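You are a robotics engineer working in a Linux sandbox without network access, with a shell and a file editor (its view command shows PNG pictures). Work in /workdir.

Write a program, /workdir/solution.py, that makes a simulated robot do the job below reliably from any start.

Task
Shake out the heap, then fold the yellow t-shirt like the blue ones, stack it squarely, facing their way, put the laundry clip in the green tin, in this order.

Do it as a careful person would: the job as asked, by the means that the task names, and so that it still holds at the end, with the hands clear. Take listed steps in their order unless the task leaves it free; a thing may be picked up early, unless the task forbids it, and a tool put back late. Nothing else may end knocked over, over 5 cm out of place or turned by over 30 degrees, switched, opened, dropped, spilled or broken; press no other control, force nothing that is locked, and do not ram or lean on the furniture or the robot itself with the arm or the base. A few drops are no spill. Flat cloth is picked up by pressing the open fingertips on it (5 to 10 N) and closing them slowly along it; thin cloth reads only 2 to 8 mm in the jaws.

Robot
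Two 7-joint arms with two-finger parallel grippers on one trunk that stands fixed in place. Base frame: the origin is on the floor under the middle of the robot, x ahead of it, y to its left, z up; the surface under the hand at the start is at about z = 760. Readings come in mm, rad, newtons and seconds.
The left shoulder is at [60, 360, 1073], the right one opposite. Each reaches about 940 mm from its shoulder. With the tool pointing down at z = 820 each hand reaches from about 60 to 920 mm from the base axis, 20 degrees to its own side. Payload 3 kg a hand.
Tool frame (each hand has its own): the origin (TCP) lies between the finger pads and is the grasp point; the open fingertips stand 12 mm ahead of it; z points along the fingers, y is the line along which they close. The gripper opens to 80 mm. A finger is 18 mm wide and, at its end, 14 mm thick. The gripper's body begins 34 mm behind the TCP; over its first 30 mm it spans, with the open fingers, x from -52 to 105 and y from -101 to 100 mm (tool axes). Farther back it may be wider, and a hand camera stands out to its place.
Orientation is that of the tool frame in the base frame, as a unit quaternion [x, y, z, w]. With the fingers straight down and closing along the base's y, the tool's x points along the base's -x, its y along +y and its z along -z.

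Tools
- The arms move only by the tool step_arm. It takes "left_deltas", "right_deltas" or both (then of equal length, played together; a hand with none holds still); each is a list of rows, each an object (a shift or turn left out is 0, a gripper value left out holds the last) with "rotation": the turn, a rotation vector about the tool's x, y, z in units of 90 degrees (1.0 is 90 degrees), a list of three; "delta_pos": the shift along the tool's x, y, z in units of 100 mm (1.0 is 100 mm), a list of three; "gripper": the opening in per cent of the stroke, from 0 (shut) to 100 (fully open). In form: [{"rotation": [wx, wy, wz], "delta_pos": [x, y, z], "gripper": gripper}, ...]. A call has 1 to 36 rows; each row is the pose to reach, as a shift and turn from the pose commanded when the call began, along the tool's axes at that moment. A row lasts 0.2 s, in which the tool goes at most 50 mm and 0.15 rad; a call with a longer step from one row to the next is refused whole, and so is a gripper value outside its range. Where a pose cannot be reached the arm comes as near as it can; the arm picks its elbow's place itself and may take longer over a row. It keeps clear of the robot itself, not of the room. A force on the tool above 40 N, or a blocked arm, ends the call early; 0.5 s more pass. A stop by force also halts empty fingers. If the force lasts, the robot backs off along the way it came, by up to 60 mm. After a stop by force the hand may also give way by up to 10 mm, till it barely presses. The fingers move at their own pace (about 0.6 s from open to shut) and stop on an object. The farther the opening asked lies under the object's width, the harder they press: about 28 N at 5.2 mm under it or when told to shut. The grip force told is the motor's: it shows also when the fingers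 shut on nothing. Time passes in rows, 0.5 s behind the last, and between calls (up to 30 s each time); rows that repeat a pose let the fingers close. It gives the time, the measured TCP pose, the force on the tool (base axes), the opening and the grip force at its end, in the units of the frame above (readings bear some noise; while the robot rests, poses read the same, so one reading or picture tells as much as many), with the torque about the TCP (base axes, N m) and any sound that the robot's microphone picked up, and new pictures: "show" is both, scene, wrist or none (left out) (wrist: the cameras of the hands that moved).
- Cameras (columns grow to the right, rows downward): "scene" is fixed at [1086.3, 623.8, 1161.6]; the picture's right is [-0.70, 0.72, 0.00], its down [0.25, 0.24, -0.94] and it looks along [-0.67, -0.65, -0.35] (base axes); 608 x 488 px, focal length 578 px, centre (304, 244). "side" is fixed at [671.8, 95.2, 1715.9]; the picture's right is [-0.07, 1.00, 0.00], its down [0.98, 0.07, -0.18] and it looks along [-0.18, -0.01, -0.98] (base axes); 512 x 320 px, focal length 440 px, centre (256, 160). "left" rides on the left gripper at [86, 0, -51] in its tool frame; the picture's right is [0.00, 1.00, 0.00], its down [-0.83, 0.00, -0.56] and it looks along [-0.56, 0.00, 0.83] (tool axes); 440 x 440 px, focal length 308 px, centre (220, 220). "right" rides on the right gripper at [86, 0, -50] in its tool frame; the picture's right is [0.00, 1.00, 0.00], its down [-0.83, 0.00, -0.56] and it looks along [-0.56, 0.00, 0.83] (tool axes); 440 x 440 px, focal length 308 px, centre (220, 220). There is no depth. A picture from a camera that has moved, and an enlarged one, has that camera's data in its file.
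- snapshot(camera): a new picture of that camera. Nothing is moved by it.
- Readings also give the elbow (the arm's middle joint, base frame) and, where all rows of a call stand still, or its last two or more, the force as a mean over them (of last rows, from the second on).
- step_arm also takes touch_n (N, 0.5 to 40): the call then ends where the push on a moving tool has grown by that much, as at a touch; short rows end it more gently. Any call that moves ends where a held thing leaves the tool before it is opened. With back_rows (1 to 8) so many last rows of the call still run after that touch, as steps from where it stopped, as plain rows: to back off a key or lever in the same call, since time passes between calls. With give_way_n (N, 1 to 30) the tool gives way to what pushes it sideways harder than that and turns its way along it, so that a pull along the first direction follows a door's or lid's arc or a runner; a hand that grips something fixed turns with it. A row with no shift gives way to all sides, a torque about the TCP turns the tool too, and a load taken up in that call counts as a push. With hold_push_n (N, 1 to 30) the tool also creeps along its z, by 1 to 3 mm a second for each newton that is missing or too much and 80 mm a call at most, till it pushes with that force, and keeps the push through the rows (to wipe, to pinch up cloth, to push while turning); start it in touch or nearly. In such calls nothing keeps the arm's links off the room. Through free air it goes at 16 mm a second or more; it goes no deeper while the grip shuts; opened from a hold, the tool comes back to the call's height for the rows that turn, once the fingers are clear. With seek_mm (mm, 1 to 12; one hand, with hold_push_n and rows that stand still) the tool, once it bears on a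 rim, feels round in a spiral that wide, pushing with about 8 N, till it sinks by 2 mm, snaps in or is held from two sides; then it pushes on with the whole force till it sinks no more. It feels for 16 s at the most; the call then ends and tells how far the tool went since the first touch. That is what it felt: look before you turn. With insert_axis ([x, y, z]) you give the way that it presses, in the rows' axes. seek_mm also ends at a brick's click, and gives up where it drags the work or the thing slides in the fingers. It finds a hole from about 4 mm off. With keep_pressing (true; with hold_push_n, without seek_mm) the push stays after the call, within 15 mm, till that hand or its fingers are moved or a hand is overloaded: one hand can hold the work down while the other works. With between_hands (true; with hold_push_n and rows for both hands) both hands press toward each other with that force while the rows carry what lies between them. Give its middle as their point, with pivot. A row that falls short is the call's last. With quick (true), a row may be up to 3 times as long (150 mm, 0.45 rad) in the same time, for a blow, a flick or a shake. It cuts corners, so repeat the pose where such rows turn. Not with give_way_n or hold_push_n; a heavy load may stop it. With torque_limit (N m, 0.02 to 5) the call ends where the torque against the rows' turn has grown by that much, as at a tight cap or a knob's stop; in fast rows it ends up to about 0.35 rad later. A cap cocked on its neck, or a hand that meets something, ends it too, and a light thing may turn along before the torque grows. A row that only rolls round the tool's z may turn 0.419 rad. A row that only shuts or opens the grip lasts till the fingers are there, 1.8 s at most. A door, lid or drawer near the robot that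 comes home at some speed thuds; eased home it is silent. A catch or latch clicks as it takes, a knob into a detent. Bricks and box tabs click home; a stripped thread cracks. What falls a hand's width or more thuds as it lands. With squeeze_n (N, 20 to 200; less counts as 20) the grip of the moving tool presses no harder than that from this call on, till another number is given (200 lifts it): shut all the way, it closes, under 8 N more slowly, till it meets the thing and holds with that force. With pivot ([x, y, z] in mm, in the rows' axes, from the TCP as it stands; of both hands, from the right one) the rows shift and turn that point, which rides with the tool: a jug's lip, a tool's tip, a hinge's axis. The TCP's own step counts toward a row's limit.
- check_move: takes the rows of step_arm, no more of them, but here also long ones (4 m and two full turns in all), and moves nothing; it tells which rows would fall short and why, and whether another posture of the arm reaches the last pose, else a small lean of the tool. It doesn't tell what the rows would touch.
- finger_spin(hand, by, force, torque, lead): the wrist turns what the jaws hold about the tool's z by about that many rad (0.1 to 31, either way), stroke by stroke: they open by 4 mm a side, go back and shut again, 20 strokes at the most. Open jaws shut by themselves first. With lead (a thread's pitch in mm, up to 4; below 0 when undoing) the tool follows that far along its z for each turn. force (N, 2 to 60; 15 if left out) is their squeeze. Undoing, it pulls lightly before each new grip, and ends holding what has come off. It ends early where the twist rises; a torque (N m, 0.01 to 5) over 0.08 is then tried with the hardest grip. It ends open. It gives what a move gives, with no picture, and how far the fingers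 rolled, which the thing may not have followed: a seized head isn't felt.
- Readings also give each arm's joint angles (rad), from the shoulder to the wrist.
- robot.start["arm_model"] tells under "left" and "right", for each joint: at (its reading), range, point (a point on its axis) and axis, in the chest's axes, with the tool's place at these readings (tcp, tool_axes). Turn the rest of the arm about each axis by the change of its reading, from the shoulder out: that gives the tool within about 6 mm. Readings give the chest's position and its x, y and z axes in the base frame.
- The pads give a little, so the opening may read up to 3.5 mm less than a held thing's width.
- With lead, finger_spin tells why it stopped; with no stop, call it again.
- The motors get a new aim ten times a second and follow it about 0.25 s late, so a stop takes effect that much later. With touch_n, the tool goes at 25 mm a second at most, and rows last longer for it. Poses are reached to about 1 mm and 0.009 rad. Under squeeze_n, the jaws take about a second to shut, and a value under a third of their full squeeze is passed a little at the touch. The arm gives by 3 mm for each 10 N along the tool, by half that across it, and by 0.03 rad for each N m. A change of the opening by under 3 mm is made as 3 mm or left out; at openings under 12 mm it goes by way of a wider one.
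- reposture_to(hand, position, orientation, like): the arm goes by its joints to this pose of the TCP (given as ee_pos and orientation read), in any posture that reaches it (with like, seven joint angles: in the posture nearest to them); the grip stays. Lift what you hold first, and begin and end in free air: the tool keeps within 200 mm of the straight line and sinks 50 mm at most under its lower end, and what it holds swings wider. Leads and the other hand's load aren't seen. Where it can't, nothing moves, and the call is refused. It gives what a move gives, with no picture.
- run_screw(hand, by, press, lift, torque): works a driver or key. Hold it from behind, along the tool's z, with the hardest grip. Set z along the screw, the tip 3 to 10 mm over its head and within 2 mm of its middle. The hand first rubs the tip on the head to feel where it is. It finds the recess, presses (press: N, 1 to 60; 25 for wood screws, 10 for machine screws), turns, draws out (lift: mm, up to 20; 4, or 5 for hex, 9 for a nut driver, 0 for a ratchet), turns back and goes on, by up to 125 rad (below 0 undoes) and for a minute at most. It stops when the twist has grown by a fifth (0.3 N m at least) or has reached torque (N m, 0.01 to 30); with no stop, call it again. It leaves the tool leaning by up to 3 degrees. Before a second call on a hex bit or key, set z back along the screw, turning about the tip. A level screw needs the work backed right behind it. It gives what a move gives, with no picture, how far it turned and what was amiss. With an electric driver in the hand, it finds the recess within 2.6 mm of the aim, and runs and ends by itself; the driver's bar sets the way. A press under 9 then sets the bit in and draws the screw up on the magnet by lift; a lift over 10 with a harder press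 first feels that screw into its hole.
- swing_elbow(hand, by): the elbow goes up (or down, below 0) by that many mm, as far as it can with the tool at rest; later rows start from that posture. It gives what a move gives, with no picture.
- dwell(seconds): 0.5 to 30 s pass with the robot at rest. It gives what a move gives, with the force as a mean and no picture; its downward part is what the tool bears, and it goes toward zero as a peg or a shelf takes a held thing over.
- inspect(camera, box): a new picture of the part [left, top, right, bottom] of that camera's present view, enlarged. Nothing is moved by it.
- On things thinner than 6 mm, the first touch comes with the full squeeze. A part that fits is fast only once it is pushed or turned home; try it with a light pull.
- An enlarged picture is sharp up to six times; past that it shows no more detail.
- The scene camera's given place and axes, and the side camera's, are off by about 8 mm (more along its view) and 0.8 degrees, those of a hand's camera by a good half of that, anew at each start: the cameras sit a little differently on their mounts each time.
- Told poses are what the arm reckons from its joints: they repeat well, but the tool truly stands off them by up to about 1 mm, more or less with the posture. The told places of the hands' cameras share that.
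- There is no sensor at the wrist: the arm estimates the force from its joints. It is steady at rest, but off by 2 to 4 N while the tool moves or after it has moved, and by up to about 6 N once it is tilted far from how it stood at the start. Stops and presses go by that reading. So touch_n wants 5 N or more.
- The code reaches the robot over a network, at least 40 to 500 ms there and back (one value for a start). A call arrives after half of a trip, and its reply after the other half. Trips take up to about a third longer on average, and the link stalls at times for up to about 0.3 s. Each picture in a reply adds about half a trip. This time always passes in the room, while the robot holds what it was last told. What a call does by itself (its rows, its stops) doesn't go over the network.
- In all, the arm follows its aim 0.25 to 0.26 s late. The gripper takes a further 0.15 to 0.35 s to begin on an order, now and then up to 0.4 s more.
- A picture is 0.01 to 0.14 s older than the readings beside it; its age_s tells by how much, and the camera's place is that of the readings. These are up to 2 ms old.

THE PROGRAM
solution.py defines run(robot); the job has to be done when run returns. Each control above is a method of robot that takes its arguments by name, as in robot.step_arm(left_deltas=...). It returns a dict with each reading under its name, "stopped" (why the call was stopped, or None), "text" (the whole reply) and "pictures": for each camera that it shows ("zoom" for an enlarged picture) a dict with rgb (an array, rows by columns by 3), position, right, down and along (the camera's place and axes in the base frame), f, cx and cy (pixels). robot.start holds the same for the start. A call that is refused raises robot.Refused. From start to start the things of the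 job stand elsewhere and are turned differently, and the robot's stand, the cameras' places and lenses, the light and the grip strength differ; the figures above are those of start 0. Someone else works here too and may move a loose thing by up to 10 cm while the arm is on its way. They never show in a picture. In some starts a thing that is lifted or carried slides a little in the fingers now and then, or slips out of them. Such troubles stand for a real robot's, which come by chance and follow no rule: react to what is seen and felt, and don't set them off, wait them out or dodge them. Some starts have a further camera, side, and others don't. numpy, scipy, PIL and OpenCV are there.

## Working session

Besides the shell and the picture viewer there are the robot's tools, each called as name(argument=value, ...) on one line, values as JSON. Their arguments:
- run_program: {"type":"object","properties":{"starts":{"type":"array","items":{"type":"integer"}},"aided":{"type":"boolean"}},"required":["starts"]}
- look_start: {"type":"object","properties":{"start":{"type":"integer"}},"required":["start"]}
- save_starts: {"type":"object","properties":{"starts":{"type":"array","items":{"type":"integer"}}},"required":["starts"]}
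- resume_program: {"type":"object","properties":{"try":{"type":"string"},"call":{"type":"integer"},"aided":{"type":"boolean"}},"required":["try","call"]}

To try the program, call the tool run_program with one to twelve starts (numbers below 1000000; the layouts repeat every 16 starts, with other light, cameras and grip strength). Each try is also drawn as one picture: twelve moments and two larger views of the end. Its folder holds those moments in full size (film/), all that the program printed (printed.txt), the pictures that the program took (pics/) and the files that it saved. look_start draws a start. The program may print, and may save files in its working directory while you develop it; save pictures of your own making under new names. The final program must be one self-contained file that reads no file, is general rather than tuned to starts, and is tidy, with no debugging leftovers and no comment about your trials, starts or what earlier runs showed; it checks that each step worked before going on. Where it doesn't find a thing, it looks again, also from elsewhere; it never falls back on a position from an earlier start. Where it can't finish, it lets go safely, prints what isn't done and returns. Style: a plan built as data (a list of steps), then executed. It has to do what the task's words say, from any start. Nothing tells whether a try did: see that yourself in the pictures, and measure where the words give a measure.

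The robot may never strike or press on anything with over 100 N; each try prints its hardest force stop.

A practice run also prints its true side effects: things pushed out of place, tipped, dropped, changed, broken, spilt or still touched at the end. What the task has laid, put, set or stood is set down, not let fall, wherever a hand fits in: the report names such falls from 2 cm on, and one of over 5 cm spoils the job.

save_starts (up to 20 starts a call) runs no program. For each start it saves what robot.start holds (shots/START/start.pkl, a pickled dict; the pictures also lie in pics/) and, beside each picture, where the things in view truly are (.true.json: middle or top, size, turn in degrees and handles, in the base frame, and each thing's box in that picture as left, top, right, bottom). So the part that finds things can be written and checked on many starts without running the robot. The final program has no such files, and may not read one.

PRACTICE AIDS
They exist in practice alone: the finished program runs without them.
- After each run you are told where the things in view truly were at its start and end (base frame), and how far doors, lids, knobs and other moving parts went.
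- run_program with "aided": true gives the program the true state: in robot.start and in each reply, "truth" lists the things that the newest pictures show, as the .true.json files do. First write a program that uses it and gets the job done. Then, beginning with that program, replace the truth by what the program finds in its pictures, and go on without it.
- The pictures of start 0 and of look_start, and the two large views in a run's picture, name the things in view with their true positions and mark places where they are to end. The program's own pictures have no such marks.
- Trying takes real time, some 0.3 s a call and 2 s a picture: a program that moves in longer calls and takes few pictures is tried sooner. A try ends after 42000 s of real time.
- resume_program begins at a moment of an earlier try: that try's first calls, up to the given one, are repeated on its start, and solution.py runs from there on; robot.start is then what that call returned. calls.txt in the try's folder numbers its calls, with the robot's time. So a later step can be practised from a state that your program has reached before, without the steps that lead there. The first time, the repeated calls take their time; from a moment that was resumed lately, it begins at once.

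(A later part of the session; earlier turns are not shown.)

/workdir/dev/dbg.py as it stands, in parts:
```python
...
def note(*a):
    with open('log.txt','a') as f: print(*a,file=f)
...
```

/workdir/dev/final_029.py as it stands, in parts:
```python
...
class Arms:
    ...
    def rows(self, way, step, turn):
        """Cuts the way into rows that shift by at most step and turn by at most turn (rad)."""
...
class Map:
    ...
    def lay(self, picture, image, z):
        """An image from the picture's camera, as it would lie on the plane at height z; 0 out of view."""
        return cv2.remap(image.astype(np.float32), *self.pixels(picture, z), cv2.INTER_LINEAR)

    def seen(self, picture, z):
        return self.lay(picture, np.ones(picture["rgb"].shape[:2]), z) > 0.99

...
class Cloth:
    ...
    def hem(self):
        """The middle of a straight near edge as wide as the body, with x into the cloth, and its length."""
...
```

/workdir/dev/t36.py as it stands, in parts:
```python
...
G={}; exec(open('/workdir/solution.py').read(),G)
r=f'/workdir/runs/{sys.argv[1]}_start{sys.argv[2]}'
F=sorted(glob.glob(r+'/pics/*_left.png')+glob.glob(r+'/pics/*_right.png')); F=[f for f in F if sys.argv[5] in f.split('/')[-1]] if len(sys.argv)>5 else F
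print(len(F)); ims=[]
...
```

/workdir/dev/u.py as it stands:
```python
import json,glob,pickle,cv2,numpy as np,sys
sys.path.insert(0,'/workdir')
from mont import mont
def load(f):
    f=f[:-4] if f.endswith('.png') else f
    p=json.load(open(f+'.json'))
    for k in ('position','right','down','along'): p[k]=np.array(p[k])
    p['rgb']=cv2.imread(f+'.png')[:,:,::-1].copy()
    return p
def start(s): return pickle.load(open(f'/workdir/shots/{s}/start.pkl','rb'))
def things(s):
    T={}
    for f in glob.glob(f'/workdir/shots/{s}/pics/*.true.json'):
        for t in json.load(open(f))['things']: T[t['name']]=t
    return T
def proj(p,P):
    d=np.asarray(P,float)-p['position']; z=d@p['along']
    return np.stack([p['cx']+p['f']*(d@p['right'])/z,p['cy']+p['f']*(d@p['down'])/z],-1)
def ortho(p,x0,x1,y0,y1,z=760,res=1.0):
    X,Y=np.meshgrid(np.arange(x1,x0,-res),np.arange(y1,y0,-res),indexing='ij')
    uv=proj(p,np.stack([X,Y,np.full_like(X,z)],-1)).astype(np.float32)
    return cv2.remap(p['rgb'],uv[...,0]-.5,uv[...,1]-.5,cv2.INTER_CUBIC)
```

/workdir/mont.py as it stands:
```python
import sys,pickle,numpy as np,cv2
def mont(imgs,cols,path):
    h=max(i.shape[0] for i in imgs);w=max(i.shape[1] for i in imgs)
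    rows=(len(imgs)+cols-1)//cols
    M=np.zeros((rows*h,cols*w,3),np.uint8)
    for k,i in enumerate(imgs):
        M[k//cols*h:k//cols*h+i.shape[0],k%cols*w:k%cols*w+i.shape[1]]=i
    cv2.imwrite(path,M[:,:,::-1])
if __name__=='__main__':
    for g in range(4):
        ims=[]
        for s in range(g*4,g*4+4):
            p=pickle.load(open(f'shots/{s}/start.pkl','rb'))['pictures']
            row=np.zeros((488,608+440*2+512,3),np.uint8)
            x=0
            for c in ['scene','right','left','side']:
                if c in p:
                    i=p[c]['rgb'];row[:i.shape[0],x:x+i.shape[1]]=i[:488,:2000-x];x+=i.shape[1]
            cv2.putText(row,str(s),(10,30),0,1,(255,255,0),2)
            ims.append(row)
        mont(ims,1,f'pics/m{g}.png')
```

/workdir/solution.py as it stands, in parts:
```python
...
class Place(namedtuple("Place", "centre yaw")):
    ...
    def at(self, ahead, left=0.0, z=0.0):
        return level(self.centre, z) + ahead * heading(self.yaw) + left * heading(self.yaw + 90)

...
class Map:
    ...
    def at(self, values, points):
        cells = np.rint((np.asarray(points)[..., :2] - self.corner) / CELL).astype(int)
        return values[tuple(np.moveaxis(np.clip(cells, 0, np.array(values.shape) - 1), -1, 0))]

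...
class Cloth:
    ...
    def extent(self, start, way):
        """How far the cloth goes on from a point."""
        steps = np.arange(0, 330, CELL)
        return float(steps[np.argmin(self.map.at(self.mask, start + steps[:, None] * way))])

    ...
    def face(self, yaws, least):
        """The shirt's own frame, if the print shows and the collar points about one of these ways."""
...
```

View /workdir/pics/a.png

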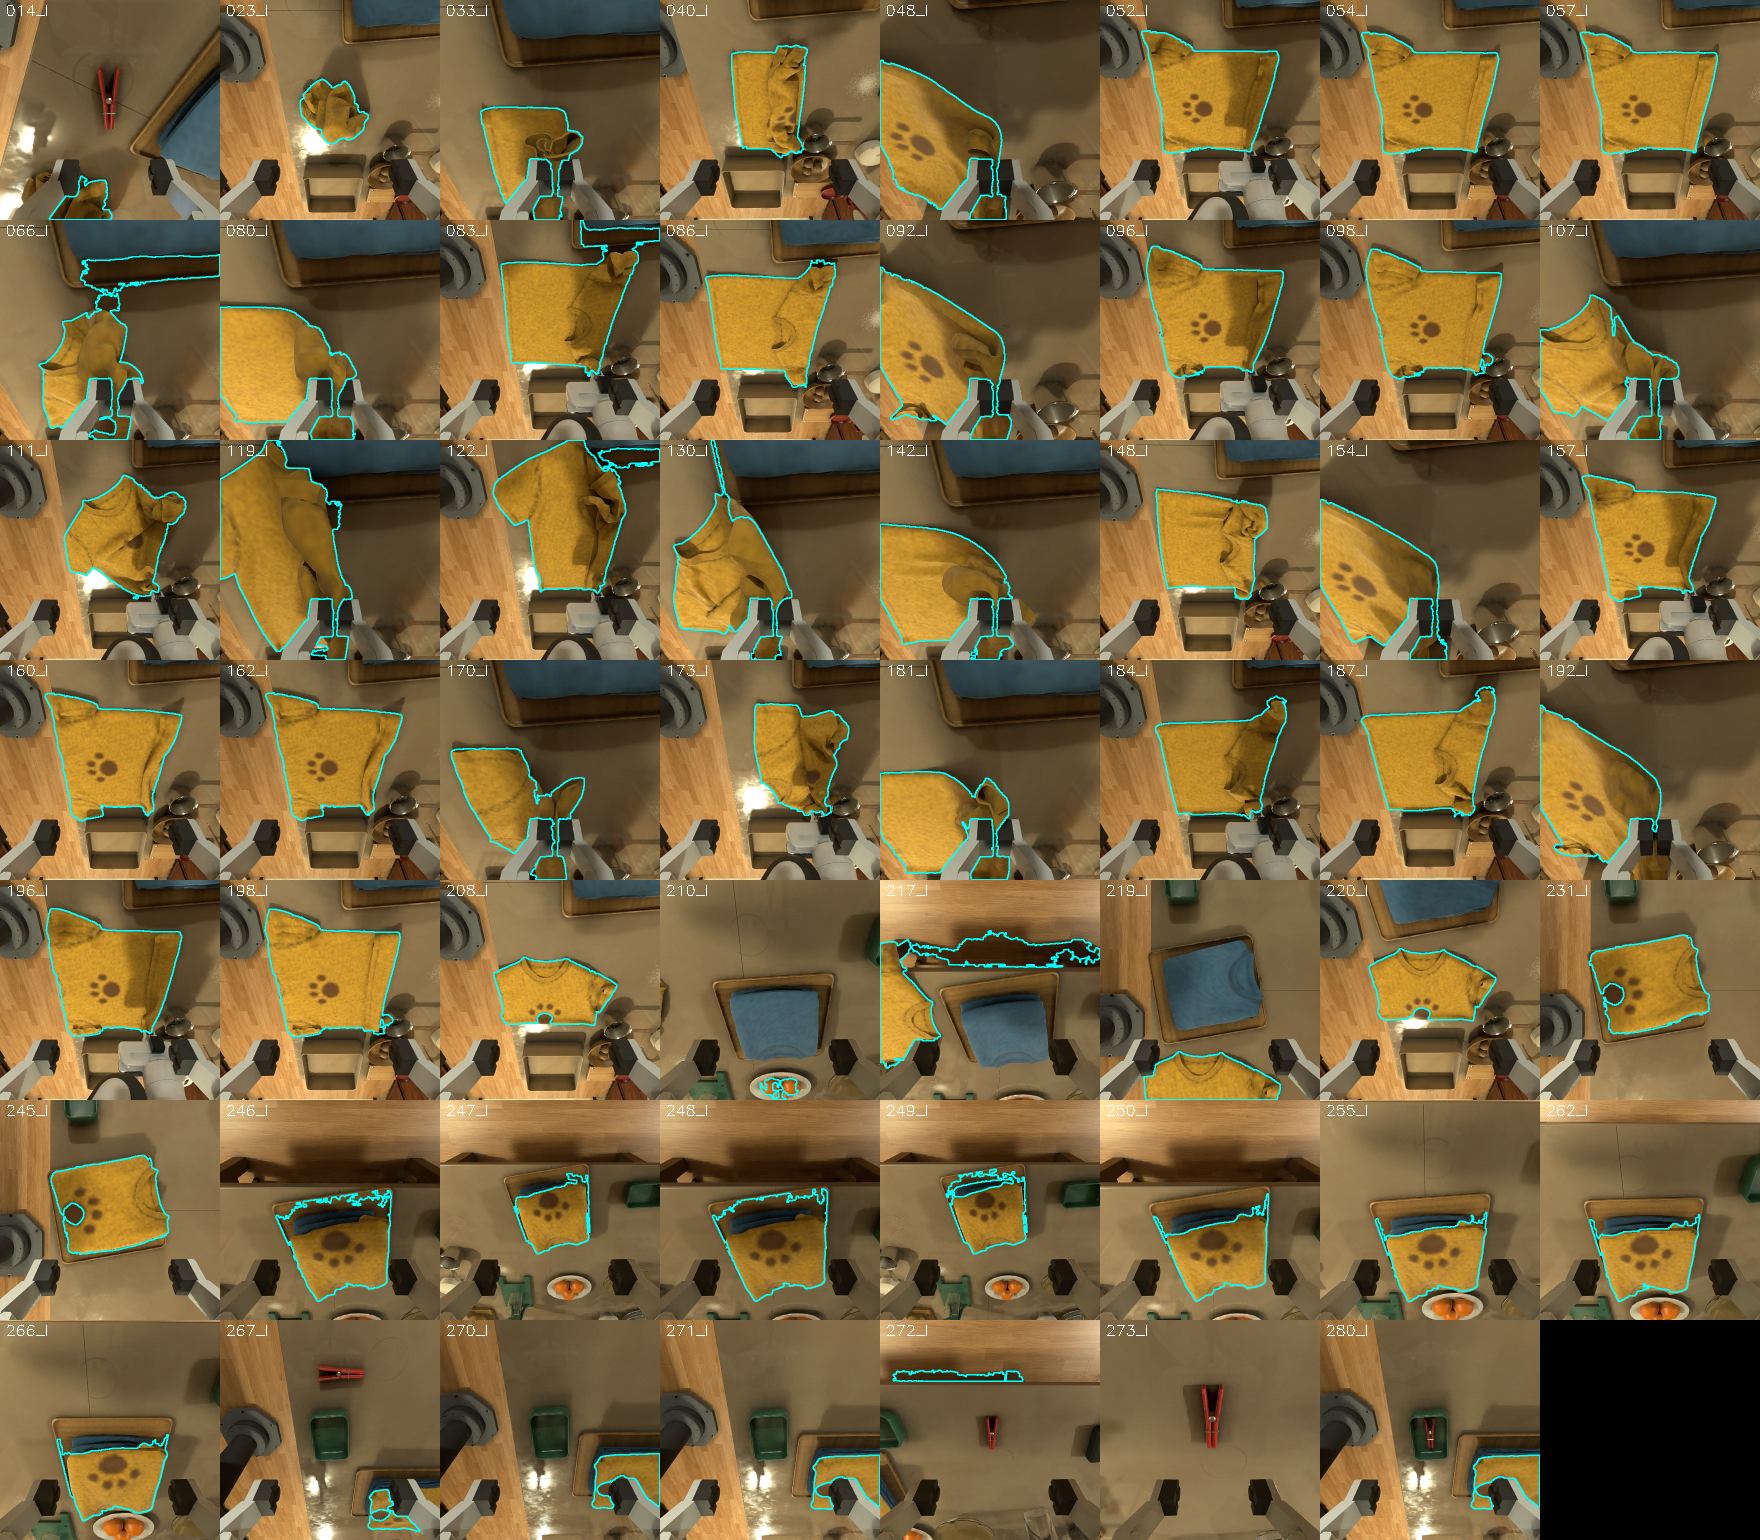

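```bash
cd /workdir/dev; cat > t37.py <<'E'
# every overhead view with a whole face: the reach that fold_across would measure
from u import *
G={}; exec(open('/workdir/solution.py').read(),G)
for s in sys.argv[2:]:
    r=f'/workdir/runs/{sys.argv[1]}_start{s}'
    for f in sorted(glob.glob(r+'/pics/*_left.png')):
        p=load(f)
        if abs(p['position'][2]-1131)>3 or abs(p['right'][0])<.99: continue
        try: c=G['Cloth']([p],p['position'][:2]-[0,251],764,553)
        except Exception as e: continue
        if len(c.points)<20000: continue
        sh=c.face((0,180),.75)
        if not sh: continue
        w=G['Place'](sh.at(-21),G['nearest'](sh.yaw,0))
        print(s,f[-12:-9],sh.centre[:2].round(),round(sh.yaw,1),[c.extent(w.centre,G['heading'](w.yaw+a))-26 for a in(90,-90)])
E
python3 t37.py 029 75 72 79 65 66 69
```

```text
72 362 [633. -27.] 2.0 [128.0, 132.0]
72 364 [633. -27.] 2.0 [130.0, 126.0]
79 066 [ 606. -116.] -8.7 [132.0, 130.0]
79 068 [ 590. -112.] -11.0 [132.0, 92.0]
79 071 [ 591. -113.] -10.5 [132.0, 98.0]
79 088 [ 741. -114.] 6.0 [136.0, 138.0]
79 100 [602. -69.] 11.8 [130.0, 136.0]
79 102 [589. -69.] 10.1 [124.0, 132.0]
65 053 [630.  70.] -2.3 [136.0, 142.0]
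65 056 [627.  72.] -2.6 [134.0, 144.0]
65 170 [587.  52.] 0.0 [130.0, 130.0]
65 173 [581.  54.] -0.5 [134.0, 142.0]
66 053 [669.  96.] 180.0 [136.0, 136.0]
66 056 [669.  96.] 180.0 [134.0, 136.0]
69 058 [635.  58.] 0.6 [132.0, 142.0]
69 060 [632.  59.] -0.3 [132.0, 140.0]
```

```bash
cd /workdir/dev; ls ../runs/029_start75/pics | grep png | tr '\n' ' ' | cut -c1-1500; cat u.py; wc -l ../runs/029_start75/calls.txt; ls -la ../pics/a.png
```

```text
000_left.png 000_right.png 000_scene.png 000_side.png 001_left.png 001_right.png 002_left.png 002_right.png 003_left.png 003_right.png 005_left.png 005_right.png 006_left.png 006_right.png 007_left.png 007_right.png 009_left.png 009_right.png 012_left.png 012_right.png 013_left.png 013_right.png 014_left.png 023_left.png 023_right.png 033_left.png 033_right.png 037_right.png 040_left.png 040_right.png 048_left.png 048_right.png 052_left.png 054_left.png 054_right.png 057_left.png 057_right.png 066_left.png 066_right.png 070_right.png 080_left.png 080_right.png 083_left.png 086_left.png 086_right.png 092_left.png 092_right.png 096_left.png 098_left.png 098_right.png 107_left.png 107_right.png 111_left.png 119_left.png 119_right.png 122_left.png 130_left.png 130_right.png 134_right.png 142_left.png 142_right.png 146_right.png 148_left.png 148_right.png 154_left.png 154_right.png 157_left.png 160_left.png 160_right.png 162_left.png 162_right.png 170_left.png 170_right.png 173_left.png 181_left.png 181_right.png 184_left.png 187_left.png 187_right.png 192_left.png 192_right.png 196_left.png 198_left.png 198_right.png 208_left.png 208_right.png 210_left.png 210_right.png 217_left.png 217_right.png 219_left.png 219_right.png 220_left.png 220_right.png 231_left.png 231_right.png 245_left.png 245_right.png 246_left.png 246_right.png 247_left.png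 247_right.png 248_left.png 248_right.png 249_left.png 249_right.png 250_left.png 250_right.png 255_left.png 255_right.png 262_left.png 262_r
import json,glob,pickle,cv2,numpy as np,sys
sys.path.insert(0,'/workdir')
from mont import mont
def load(f):
    f=f[:-4] if f.endswith('.png') else f
    p=json.load(open(f+'.json'))
    for k in ('position','right','down','along'): p[k]=np.array(p[k])
    p['rgb']=cv2.imread(f+'.png')[:,:,::-1].copy()
    return p
def start(s): return pickle.load(open(f'/workdir/shots/{s}/start.pkl','rb'))
def things(s):
    T={}
    for f in glob.glob(f'/workdir/shots/{s}/pics/*.true.json'):
        for t in json.load(open(f))['things']: T[t['name']]=t
    return T
def proj(p,P):
    d=np.asarray(P,float)-p['position']; z=d@p['along']
    return np.stack([p['cx']+p['f']*(d@p['right'])/z,p['cy']+p['f']*(d@p['down'])/z],-1)
def ortho(p,x0,x1,y0,y1,z=760,res=1.0):
    X,Y=np.meshgrid(np.arange(x1,x0,-res),np.arange(y1,y0,-res),indexing='ij')
    uv=proj(p,np.stack([X,Y,np.full_like(X,z)],-1)).astype(np.float32)
    return cv2.remap(p['rgb'],uv[...,0]-.5,uv[...,1]-.5,cv2.INTER_CUBIC)
236 ../runs/029_start75/calls.txt
-rw-r--r-- 1 agent agent 4198278 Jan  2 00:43 ../pics/a.png
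```

```bash
cd /workdir/dev; cat > t38.py <<'E'
from u import *
G={}; exec(open('f1.py').read()+open('f2.py').read()+"\ndef note(*a): print('   ',*a)\n",G)
np.set_printoptions(precision=1,suppress=True)
s=sys.argv[2]
for n in sys.argv[3:]:
    p=load(f'/workdir/runs/{sys.argv[1]}_start{s}/pics/{n}_left.png'); print(n,p['position'],p['right'])
    c=G['Cloth']([p],p['position'][:2]-[0,251],764,553); print(len(c.points))
    sh=c.face((0,180),.5)
    if sh:
        w=G['Place'](sh.at(-21),G['nearest'](sh.yaw,0))
        print(sh.centre[:2].round(),round(sh.yaw,1),[c.extent(w.centre,G['heading'](w.yaw+a))-26 for a in(90,-90)])
E
python3 t38.py 029 75 052 054 096 098 157 160 196 198
```

```text
052 [ 691.3  215.2 1126.9] [1. 0. 0.]
25563
    paw Place(centre=array([675.3, -29.8,   0. ]), yaw=180.0) 0.74
    collar [545.3 -39.8   0. ] 124.25779653607253 130.38404810405297 False
    collar [548.3  -5.8   0. ] 128.01562404644207 129.24782396620841 False
    collar [544.3 -50.8   0. ] 134.3726162579266 132.67252918370102 False
    collar [550.3  13.2   0. ] 102.0196059588548 132.18925826253812 False
    collar [545.3 -81.8   0. ] 109.17875251164945 140.0142849854971 False
[675. -30.] 180.0 [134.0, 136.0]
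054 [ 691.2  218.6 1125.7] [1. 0. 0.]
25977
    paw Place(centre=array([675.2, -28.4,   0. ]), yaw=180.0) 0.74
    collar [546.2 -34.4   0. ] 116.15506876585283 129.1394595001853 False
    collar [547.2 -16.4   0. ] 136.0588108135596 128.56126943990557 False
    collar [545.2 -55.4   0. ] 122.58874336577564 132.7742444904131 False
    collar [551.2  17.6   0. ] 112.0 132.25732493892352 False
    collar [545.2 -80.4   0. ] 109.17875251164945 140.0142849854971 False
[675. -28.] 180.0 [134.0, 130.0]
096 [ 690.7  215.6 1125.8] [ 1. -0.  0.]
26684
    paw Place(centre=array([698.7, -25.4,   0. ]), yaw=180.0) 0.74
    collar [545.7 -23.4   0. ] 112.01785571952357 151.0132444522665 False
    collar [544.7   7.6   0. ] 114.0 155.54099138169335 False
    collar [546.7 -56.4   0. ] 118.0 153.16984037335808 False
    collar [544.7  13.6   0. ] 126.0 156.92354826475216 False
    collar [547.7 -77.4   0. ] 100.17983829094555 157.8131806916013 False
[697. -25.] 180.0 [134.0, 132.0]
098 [ 693.8  221.1 1127.1] [ 1. -0.  0.]
27924
    paw Place(centre=array([697.8, -25.9,   0. ]), yaw=180.0) 0.71
    collar [544.8 -25.9   0. ] 136.01470508735443 153.0 False
    collar [545.8   0.1   0. ] 84.09518416651456 154.20765220960988 False
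    collar [546.8 -58.9   0. ] 110.01818031580054 154.5639026422405 False
    collar [546.8  20.1   0. ] 124.01612798341996 157.851195750935 False
    collar [546.8 -68.9   0. ] 130.01538370516005 157.00318468107582 False
[698. -26.] 180.0 [136.0, 134.0]
157 [ 691.   215.  1126.7] [ 1. -0. -0.]
24522
    paw Place(centre=array([679., -30.,   0.]), yaw=180.0) 0.75
    collar [550. -25.   0.] 102.0196059588548 129.0968628588627 False
    collar [550.   8.   0.] 96.02083107326243 134.48048185517482 False
    collar [549. -40.   0.] 124.0 130.38404810405297 False
    collar [551.  23.   0.] 110.0 138.53880322855397 False
    collar [552. -75.   0.] 102.0196059588548 134.73678042761748 False
[679. -30.] 178.0 [134.0, 128.0]
160 [ 682.3  210.1 1125.6] [ 1. -0. -0.]
24636
    paw Place(centre=array([678.3, -30.9,   0. ]), yaw=180.0) 0.74
    collar [549.3 -28.9   0. ] 104.01922899156675 129.0155029444136 False
    collar [549.3   3.1   0. ] 96.02083107326243 133.4053971921676 False
    collar [550.3 -53.9   0. ] 130.0 130.04999038831184 False
    collar [549.3  17.1   0. ] 108.01851693112621 137.64083696345355 False
    collar [551.3 -78.9   0. ] 100.0199980003999 135.76818478568535 False
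[678. -31.] 180.0 [134.0, 134.0]
196 [ 691.2  215.9 1127.4] [1. 0. 0.]
26773
    paw Place(centre=array([697.2, -29.1,   0. ]), yaw=180.0) 0.77
    collar [545.2 -30.1   0. ] 122.06555615733703 152.00328943809077 False
    collar [545.2   0.9   0. ] 84.09518416651456 154.9322432549145 False
    collar [547.2 -55.1   0. ] 100.0 152.2366578718805 False
    collar [546.2  18.9   0. ] 120.01666550941998 158.4455742518547 False
    collar [548.2 -71.1   0. ] 132.015150645674 154.80633061990713 False
[697. -29.] 180.0 [136.0, 132.0]
198 [ 695.2  217.8 1125. ] [ 1.  0. -0.]
27492
    paw Place(centre=array([697.2, -27.2,   0. ]), yaw=180.0) 0.76
    collar [547.2 -26.2   0. ] 106.07544484940895 150.00333329629711 False
    collar [547.2  11.8   0. ] 102.07840124139877 154.98709623707387 False
    collar [548.2 -59.2   0. ] 112.01785571952357 152.3975065412817 False
    collar [547.2  21.8   0. ] 118.06777714516353 157.8005069700348 False
    collar [548.2 -69.2   0. ] 132.015150645674 154.80633061990713 False
[697. -27.] 180.0 [136.0, 134.0]
```

```bash
cd /workdir/dev; ls ../shots | wc -l; cat > t39.py <<'E'
# colour statistics: first overhead view of the heap, both cameras
from u import *
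G={}; exec(open('/workdir/dev/final_029.py').read(),G)
nd=G['ndimage']; seen={}; rows=[]
for r in sorted(glob.glob('/workdir/runs/02[3-9]_start*')): seen[int(r.split('start')[1])]=r
for s,r in sorted(seen.items()):
    for h in('left','right'):
        for f in sorted(glob.glob(r+f'/pics/*_{h}.png')):
            j=json.load(open(f[:-4]+'.json'))
            if abs(j['right'][0])>.99 and j['position'][2]>1120 and j['along'][2]>-.9: break
        else: continue
        p=load(f); red,yel,g=G['tones'](p); m=nd.binary_erosion(G['shirt_in'](p),iterations=3)
        if m.sum()<1500: continue
        q=load(r+f'/pics/000_{h}.png'); r0,y0,g0=G['tones'](q)
        A=G['Map']((700,0),130,700); sn=A.seen(p,760); tb=sn&(A.lay(p,G['shirt_in'](p),760)<.01)
        T=[np.median(A.lay(p,v,760)[tb]) for v in(red,yel)]
        F=[np.median(np.r_[v[365:400,30:55].ravel(),v[365:400,385:410].ravel()]) for v in(r0,y0)]
        rows.append((s,h=='left',np.median(red[m]),np.median(yel[m]),*T,*F,np.median(r0),np.median(y0)))
R=np.array(rows); np.save('col.npy',R); print(len(R))
N=['shirt r','shirt y','table r','table y','finger r','finger y','all r','all y']
for k,n in enumerate(N): print(n,np.percentile(R[:,2+k],[0,5,50,95,100]).round(2))
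I={n:R[:,3+2*k]-R[:,2+2*k] for k,n in enumerate(['shirt','table','finger','all'])}
for n,v in I.items(): print(n,np.percentile(v,[0,5,50,95,100]).round(2),'sd',v.std().round(3),'shirt minus this sd',(I['shirt']-v).std().round(3),'corr',np.corrcoef(v,I['shirt'])[0,1].round(2))
for k in np.argsort(I['table'])[[0,1,2,-4,-3,-2,-1]]: print(R[k].round(2),[round(v[k],2) for v in I.values()])
print(R[R[:,0]==75].round(2))
E
python3 t39.py; python3 -c "
from u import *
ims=[load(f'/workdir/runs/029_start{s}/pics/000_{h}.png')['rgb'] for s in(75,72,65,70) for h in('left','right')]
mont(ims,4,'/workdir/pics/a.png')"
```

```text
16
56
shirt r [0.27 0.31 0.37 0.42 0.44]
shirt y [0.91 0.96 1.05 1.13 1.21]
table r [0.11 0.16 0.23 0.29 0.29]
table y [0.2  0.21 0.32 0.41 0.44]
finger r [0.1  0.15 0.24 0.34 0.41]
finger y [0.21 0.23 0.32 0.44 0.48]
all r [0.17 0.21 0.26 0.34 0.4 ]
all y [0.26 0.3  0.37 0.45 0.53]
shirt [0.58 0.59 0.69 0.77 0.77] sd 0.05 shirt minus this sd 0.0 corr 1.0
table [-0.02  0.01  0.09  0.16  0.23] sd 0.047 shirt minus this sd 0.069 corr 0.01
finger [0.   0.02 0.08 0.15 0.2 ] sd 0.043 shirt minus this sd 0.042 corr 0.6
all [0.03 0.04 0.1  0.15 0.21] sd 0.034 shirt minus this sd 0.032 corr 0.77
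[55.    0.    0.42  1.16  0.26  0.25  0.41  0.48  0.35  0.44] [np.float64(0.74), np.float64(-0.02), np.float64(0.07), np.float64(0.08)]
[66.    0.    0.43  1.09  0.27  0.27  0.36  0.42  0.32  0.38] [np.float64(0.66), np.float64(-0.0), np.float64(0.06), np.float64(0.07)]
[54.    0.    0.34  1.04  0.21  0.22  0.28  0.34  0.25  0.32] [np.float64(0.69), np.float64(0.01), np.float64(0.05), np.float64(0.07)]
[57.    1.    0.27  0.91  0.17  0.32  0.15  0.25  0.17  0.3 ] [np.float64(0.65), np.float64(0.16), np.float64(0.1), np.float64(0.13)]
[60.    1.    0.35  1.06  0.22  0.38  0.24  0.37  0.22  0.33] [np.float64(0.71), np.float64(0.16), np.float64(0.13), np.float64(0.11)]
[27.    1.    0.33  1.03  0.23  0.39  0.18  0.29  0.21  0.34] [np.float64(0.71), np.float64(0.16), np.float64(0.12), np.float64(0.13)]
[75.    1.    0.31  1.05  0.2   0.44  0.16  0.36  0.2   0.41] [np.float64(0.74), np.float64(0.23), np.float64(0.2), np.float64(0.21)]
[[75.    1.    0.31  1.05  0.2   0.44  0.16  0.36  0.2   0.41]
 [75.    0.    0.39  1.06  0.2   0.24  0.23  0.31  0.28  0.37]]
```

View /workdir/pics/a.png

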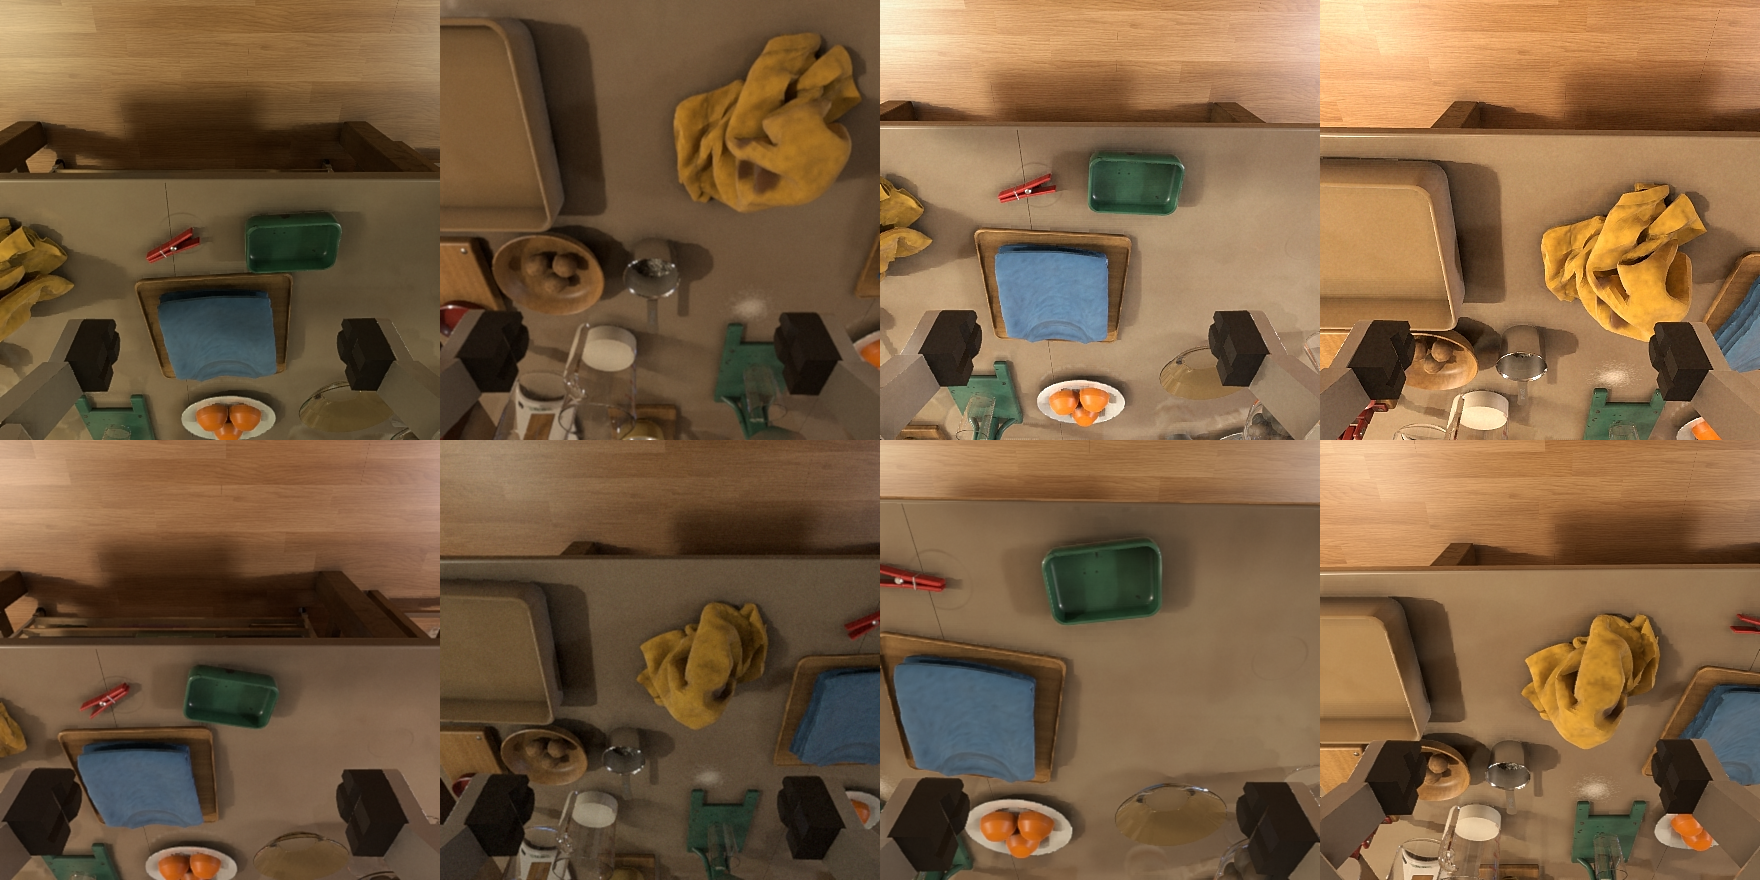

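```bash
cd /workdir/dev; cat > t40.py <<'E'
from u import *
G={}; exec(open('/workdir/dev/final_029.py').read(),G)
nd=G['ndimage']; seen={}; rows=[]
for r in sorted(glob.glob('/workdir/runs/02[3-9]_start*')):
    if len(glob.glob(r+'/pics/*_left.json'))>20: seen.setdefault(int(r.split('start')[1]),[]).append(r)
def tab(q):
    r0,y0,_=G['tones'](q); A=G['Map']((700,q['position'][1]),120,400); sn=A.seen(q,760)
    R,Y=A.lay(q,r0,760)[sn],A.lay(q,y0,760)[sn]; k=(R>0.03)&(R<.45)&(Y<.6)&(Y>.05)
    return np.percentile(R[k],35),np.percentile(Y[k],35)
for s,rs in sorted(seen.items()):
  for r in rs[::-1]:
    F=[f for f in sorted(glob.glob(r+'/pics/*_left.png')) if json.load(open(f[:-4]+'.json'))['along'][2]<-.995]
    if len(F)<2: continue
    p=load(F[-1]); red,yel,g=G['tones'](p); c=G['Cloth']([p],p['position'],822,553,0)
    if len(c.points)<5000: continue
    sh=c.face([10],.3)
    if not sh: continue
    def at(P,z):
        uv=np.rint(proj(p,np.array([G['level'](q,z) for q in P]))).astype(int); return np.median(red[uv[:,1],uv[:,0]]),np.median(yel[uv[:,1],uv[:,0]])
    pr=at([sh.at(a,b) for a in(-2,4,10) for b in(-10,0,10)],822); toe=at([sh.at(a,b) for a,b,_ in G['PAW'][1:]],822); st=at([sh.at(a,b) for a in(80,100,120) for b in(-50,0,50)],822)
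    T=tab(load(r+'/pics/000_left.png')); T2=tab(p)
    a=load(F[0]); bl=nd.binary_erosion(G['coloured'](a,'blue'),iterations=4); B=[np.median(v[bl]) for v in G['tones'](a)[:2]]
    rows.append((s,*T,*T2,*pr,*toe,*st,*B)); break
R=np.array(rows); print(len(R))
N=['table0','table2','pad','toe','shirt','blue']
for k,n in enumerate(N):
    r,y=R[:,1+2*k],R[:,2+2*k]; i=y-r; i0=R[:,2]-R[:,1]
    print('%-7s'%n,'r',np.percentile(r,[0,50,100]).round(2),'y',np.percentile(y,[0,50,100]).round(2),'idx',np.percentile(i,[0,50,100]).round(2),'sd r y idx %.3f %.3f %.3f'%(r.std(),y.std(),i.std()),'after %.3f %.3f %.3f'%((r-R[:,1]).std(),(y-R[:,2]).std(),(i-i0).std()),'slope %.2f'%np.polyfit(i0,i,1)[0])
print(R[R[:,0]==75].round(2))
TR=np.array([tab(load(rs[-1]+'/pics/000_right.png')) for rs in seen.values()]); print('right',np.percentile(TR,[0,50,100],axis=0).round(2).T,np.percentile(TR[:,1]-TR[:,0],[0,50,100]).round(2))
E
python3 t40.py
```

```text
28
table0  r [0.14 0.22 0.26] y [0.25 0.31 0.38] idx [0.03 0.09 0.2 ] sd r y idx 0.026 0.034 0.039 after 0.000 0.000 0.000 slope 1.00
table2  r [0.15 0.23 0.27] y [0.26 0.33 0.38] idx [0.03 0.09 0.21] sd r y idx 0.027 0.033 0.036 after 0.003 0.006 0.006 slope 0.92
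pad     r [0.39 0.51 0.58] y [0.53 0.72 0.88] idx [0.08 0.19 0.32] sd r y idx 0.040 0.082 0.062 after 0.023 0.062 0.043 slope 1.19
toe     r [0.39 0.5  0.58] y [0.54 0.7  1.02] idx [0.09 0.2  0.43] sd r y idx 0.039 0.095 0.073 after 0.024 0.074 0.055 slope 1.30
shirt   r [0.26 0.36 0.41] y [1.01 1.14 1.22] idx [0.67 0.78 0.87] sd r y idx 0.033 0.060 0.052 after 0.012 0.033 0.025 slope 1.19
blue    r [-0.35 -0.28 -0.24] y [-0.2  -0.16 -0.08] idx [0.08 0.13 0.25] sd r y idx 0.028 0.029 0.036 after 0.010 0.010 0.009 slope 0.90
[[75.    0.18  0.38  0.18  0.38  0.44  0.76  0.43  0.72  0.31  1.18 -0.34
  -0.08]]
right [[0.17 0.25 0.32]
 [0.31 0.37 0.45]] [0.07 0.11 0.16]
```

```bash
cd /workdir/dev; cat > t41.py <<'E'
# t41.py RUN START : the overhead views of either hand
from u import *
G={}; exec(open('/workdir/solution.py').read(),G)
r=f'/workdir/runs/{sys.argv[1]}_start{sys.argv[2]}'; ims=[]; last=None
for f in sorted(glob.glob(r+'/pics/*_left.png')+glob.glob(r+'/pics/*_right.png')):
    j=json.load(open(f[:-4]+'.json')); n=f.split('/')[-1][:3]
    if not(abs(j['right'][0])>.99 and 1110<j['position'][2]<1140) or n==last: continue
    last=n; p=load(f); m=G['shirt_in'](p); im=np.clip(p['rgb']*1.1,0,255).astype(np.uint8)
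    c,_=cv2.findContours(m.astype(np.uint8),cv2.RETR_EXTERNAL,cv2.CHAIN_APPROX_NONE); cv2.drawContours(im,c,-1,(0,255,255),1)
    if 'right' in f: im=im[::-1,::-1]
    im=cv2.resize(im,(220,220),interpolation=cv2.INTER_AREA); cv2.putText(im,f.split('/')[-1][:5],(5,15),0,.5,(255,255,255),1); ims.append(im)
print(len(ims)); mont(ims[:56],8,'/workdir/pics/a.png')
E
python3 t41.py 029 72
```

```text
42
```

View /workdir/pics/a.png

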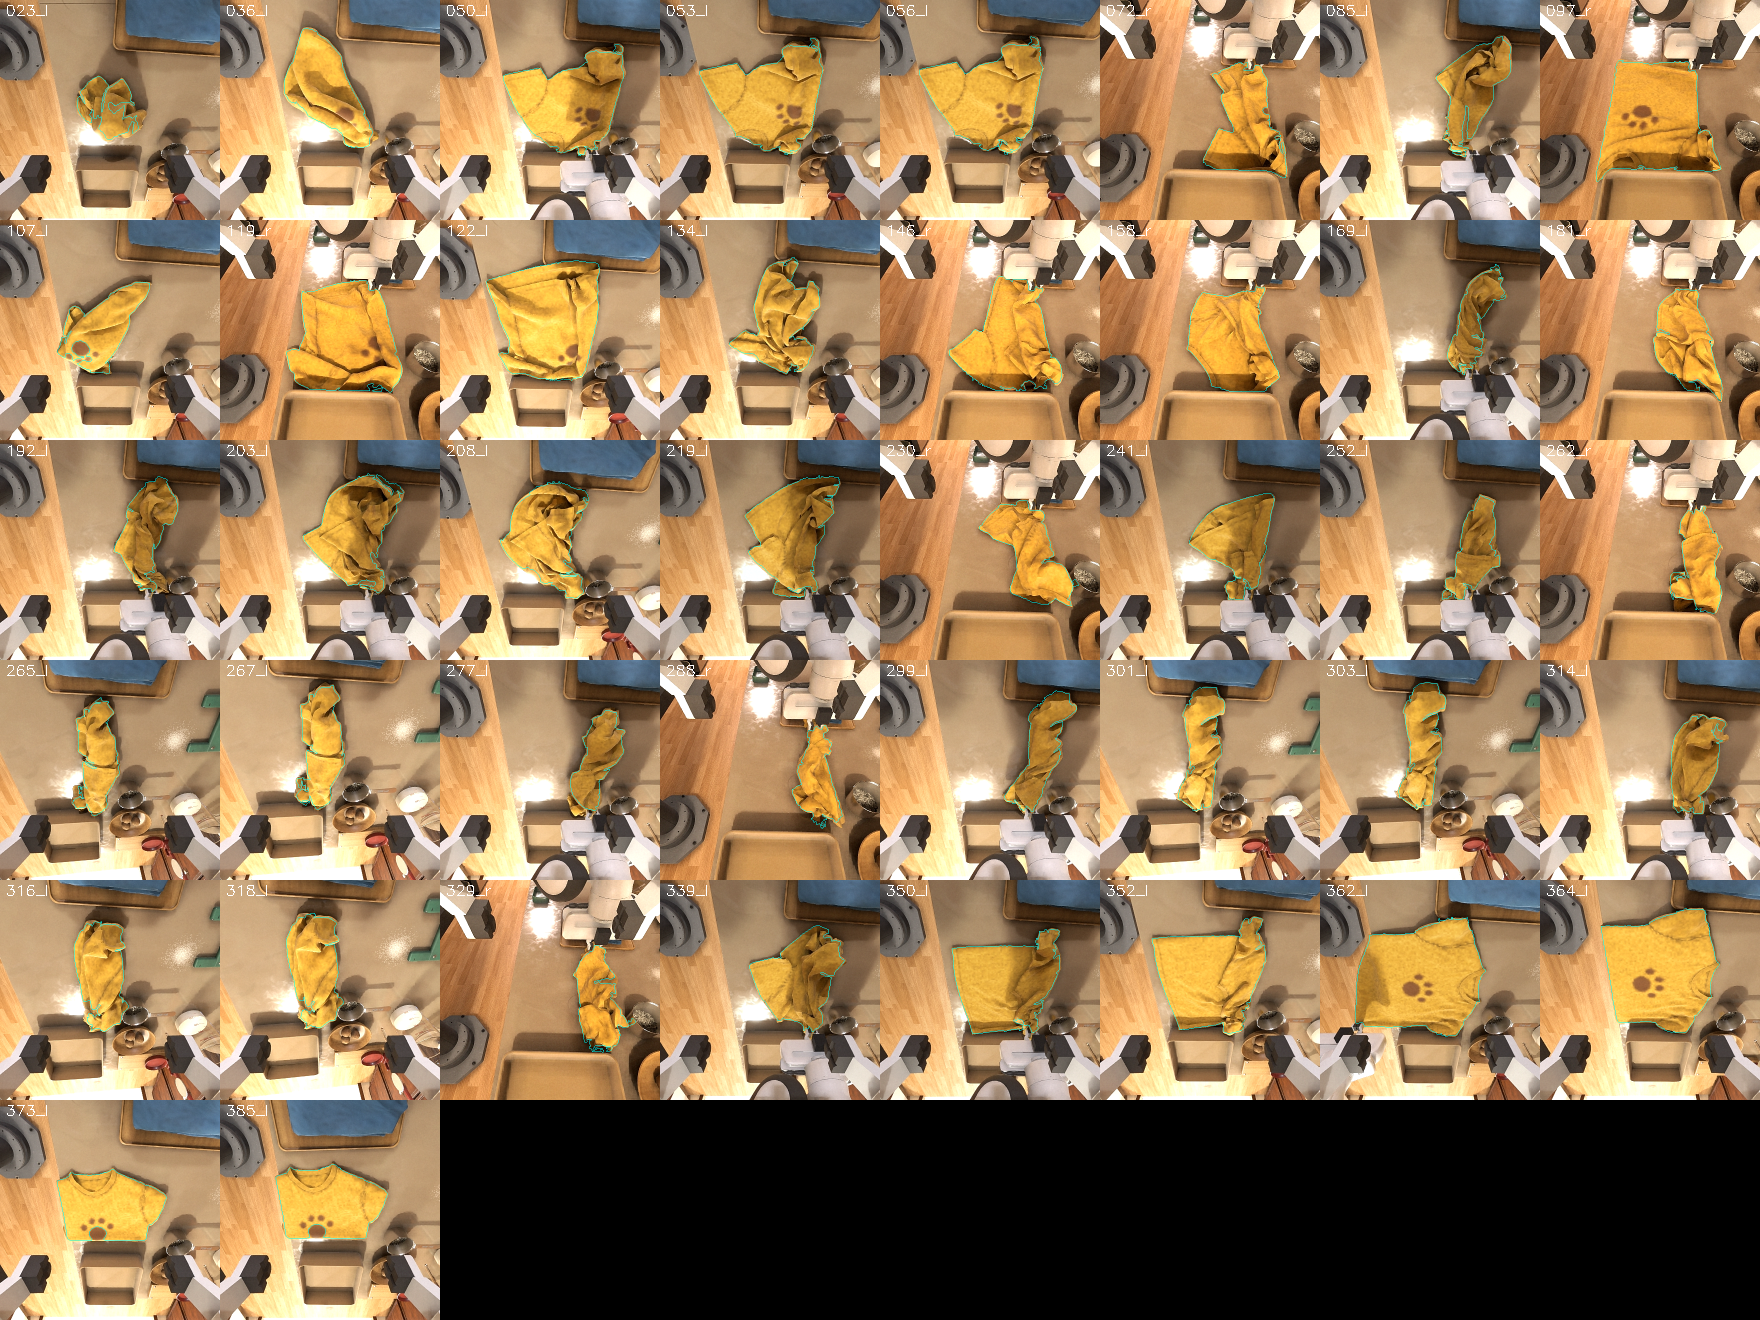

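```bash
cd /workdir/dev; sed -n 20,40p ../runs/029_start72/calls.txt | tr '\n' '|'; cat > t42.py <<'E'
from u import *
G={}; exec(open('/workdir/dev/final_029.py').read(),G)
for rs in sys.argv[1:]:
    r='/workdir/runs/%s_start%s'%tuple(rs.split(':')); last=None; o=[]
    for f in sorted(glob.glob(r+'/pics/*_left.png')+glob.glob(r+'/pics/*_right.png')):
        j=json.load(open(f[:-4]+'.json')); n=f.split('/')[-1][:3]
        if not(abs(j['right'][0])>.99 and 1110<j['position'][2]<1140) or n==last: continue
        last=n; p=load(f); both=glob.glob(r+f'/pics/{n}_*t.png')
        c=G['Cloth']([p],[690,p['position'][1]-251*np.sign(p['right'][0])],764,553,0)
        if len(c.points): o.append('%s%s:%d/%d%s'%(n,'' if len(both)==1 else 'B',len(c.points)*4/1000,c.points[:,0].min()-553,'H' if c.hem() else ''))
    print(rs,*o)
E
python3 t42.py 029:72 029:75 029:65 029:79 028:50 025:22 025:28 025:29 025:27 025:19
python3 - <<'E'
from u import *
G={}; exec(open('/workdir/dev/final_029.py').read(),G)
ims=[]
for h in('left','right'):
    p=load(f'/workdir/runs/029_start72/pics/023_{h}.png'); red,yel,g=G['tones'](p)
    ims+=[p['rgb'],np.dstack([np.clip((yel-red)*255,0,255).astype(np.uint8)]*3),np.dstack([G['coloured'](p,'yellow')*np.uint8(120)+G['shirt_in'](p)*np.uint8(120)]*3)]
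mont(ims,3,'/workdir/pics/a.png')
E
```

```text
20 51.7 s step_arm|21 54.5 s step_arm|22 59.3 s step_arm|23 60.2 s step_arm|24 64.5 s step_arm|25 66.3 s step_arm|26 67.5 s step_arm|27 69.4 s step_arm|28 72.5 s step_arm|29 81.0 s step_arm|30 84.0 s step_arm|31 86.6 s step_arm|32 87.5 s step_arm|33 90.4 s step_arm|34 92.9 s step_arm|35 94.6 s step_arm|36 96.9 s step_arm|37 98.7 s step_arm|38 101.0 s step_arm|39 103.5 s step_arm|40 104.8 s step_arm|029:72 023B:21/47 036B:46/11 050:76/-1H 053B:77/-1 056B:77/-1 072:52/101 085:36/131 097:99/-5 107B:40/-33 119:92/5H 122B:100/-3H 134B:52/13 146:72/11 158:64/57 169:26/175 181:42/129 192:31/131 203:56/45 208B:55/53 219:61/55H 230:52/85 241:47/61 252:33/161 262:31/167H 265B:32/153 267B:33/157H 277:27/177 288:26/177 299:31/165H 301B:31/173 303B:31/173 314:36/175H 316B:38/179 318B:39/179 329:32/193 339:53/63 350:77/23H 352B:80/25H 362:111/-117H 364B:91/-11H 373B:58/-17 385B:58/-15
029:75 023B:29/55 037:62/105H 040B:62/109H 052:102/-25 054B:103/-23 057B:103/-25 070:66/67 083:102/-9H 086B:100/-9H 096:106/-9 098B:111/-9 111:78/-9 122:98/-11 134:78/17 146:90/3H 148B:86/9H 157:98/-9 160B:98/-9 162B:98/-9 173:67/79 184:97/-13H 187B:97/-13H 196:107/-9 198B:109/-9 208B:65/-17 220B:64/-17
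029:65 023B:33/53 037:72/55H 040B:72/55H 053:110/-123H 056B:93/-7H 068B:62/-13 082B:62/-13 123B:48/-31 135:61/31 146:69/49 158:91/-11H 160B:90/-9H 170:98/-115H 173B:81/-9H 183B:63/-13 195B:63/-15
029:79 033B:33/53 050:87/-9H 053B:88/-15H 066:103/-115H 068B:82/-7H 071B:82/-7H 086:91/-13H 088B:93/-11H 100:105/-115H 102B:85/-9H 113B:62/-23 126B:62/-25
028:50 023B:27/53 035:76/47H 038B:76/47H 047:101/-23 050B:104/-23 054B:41/-1 060B:33/55 070:41/95 074B:44/91 084:50/65 094B:49/-33 104:66/57 114:76/31 124:63/49 134:123/-9 144:65/35 154:87/27
025:22
025:28
025:29
025:27
025:19
```

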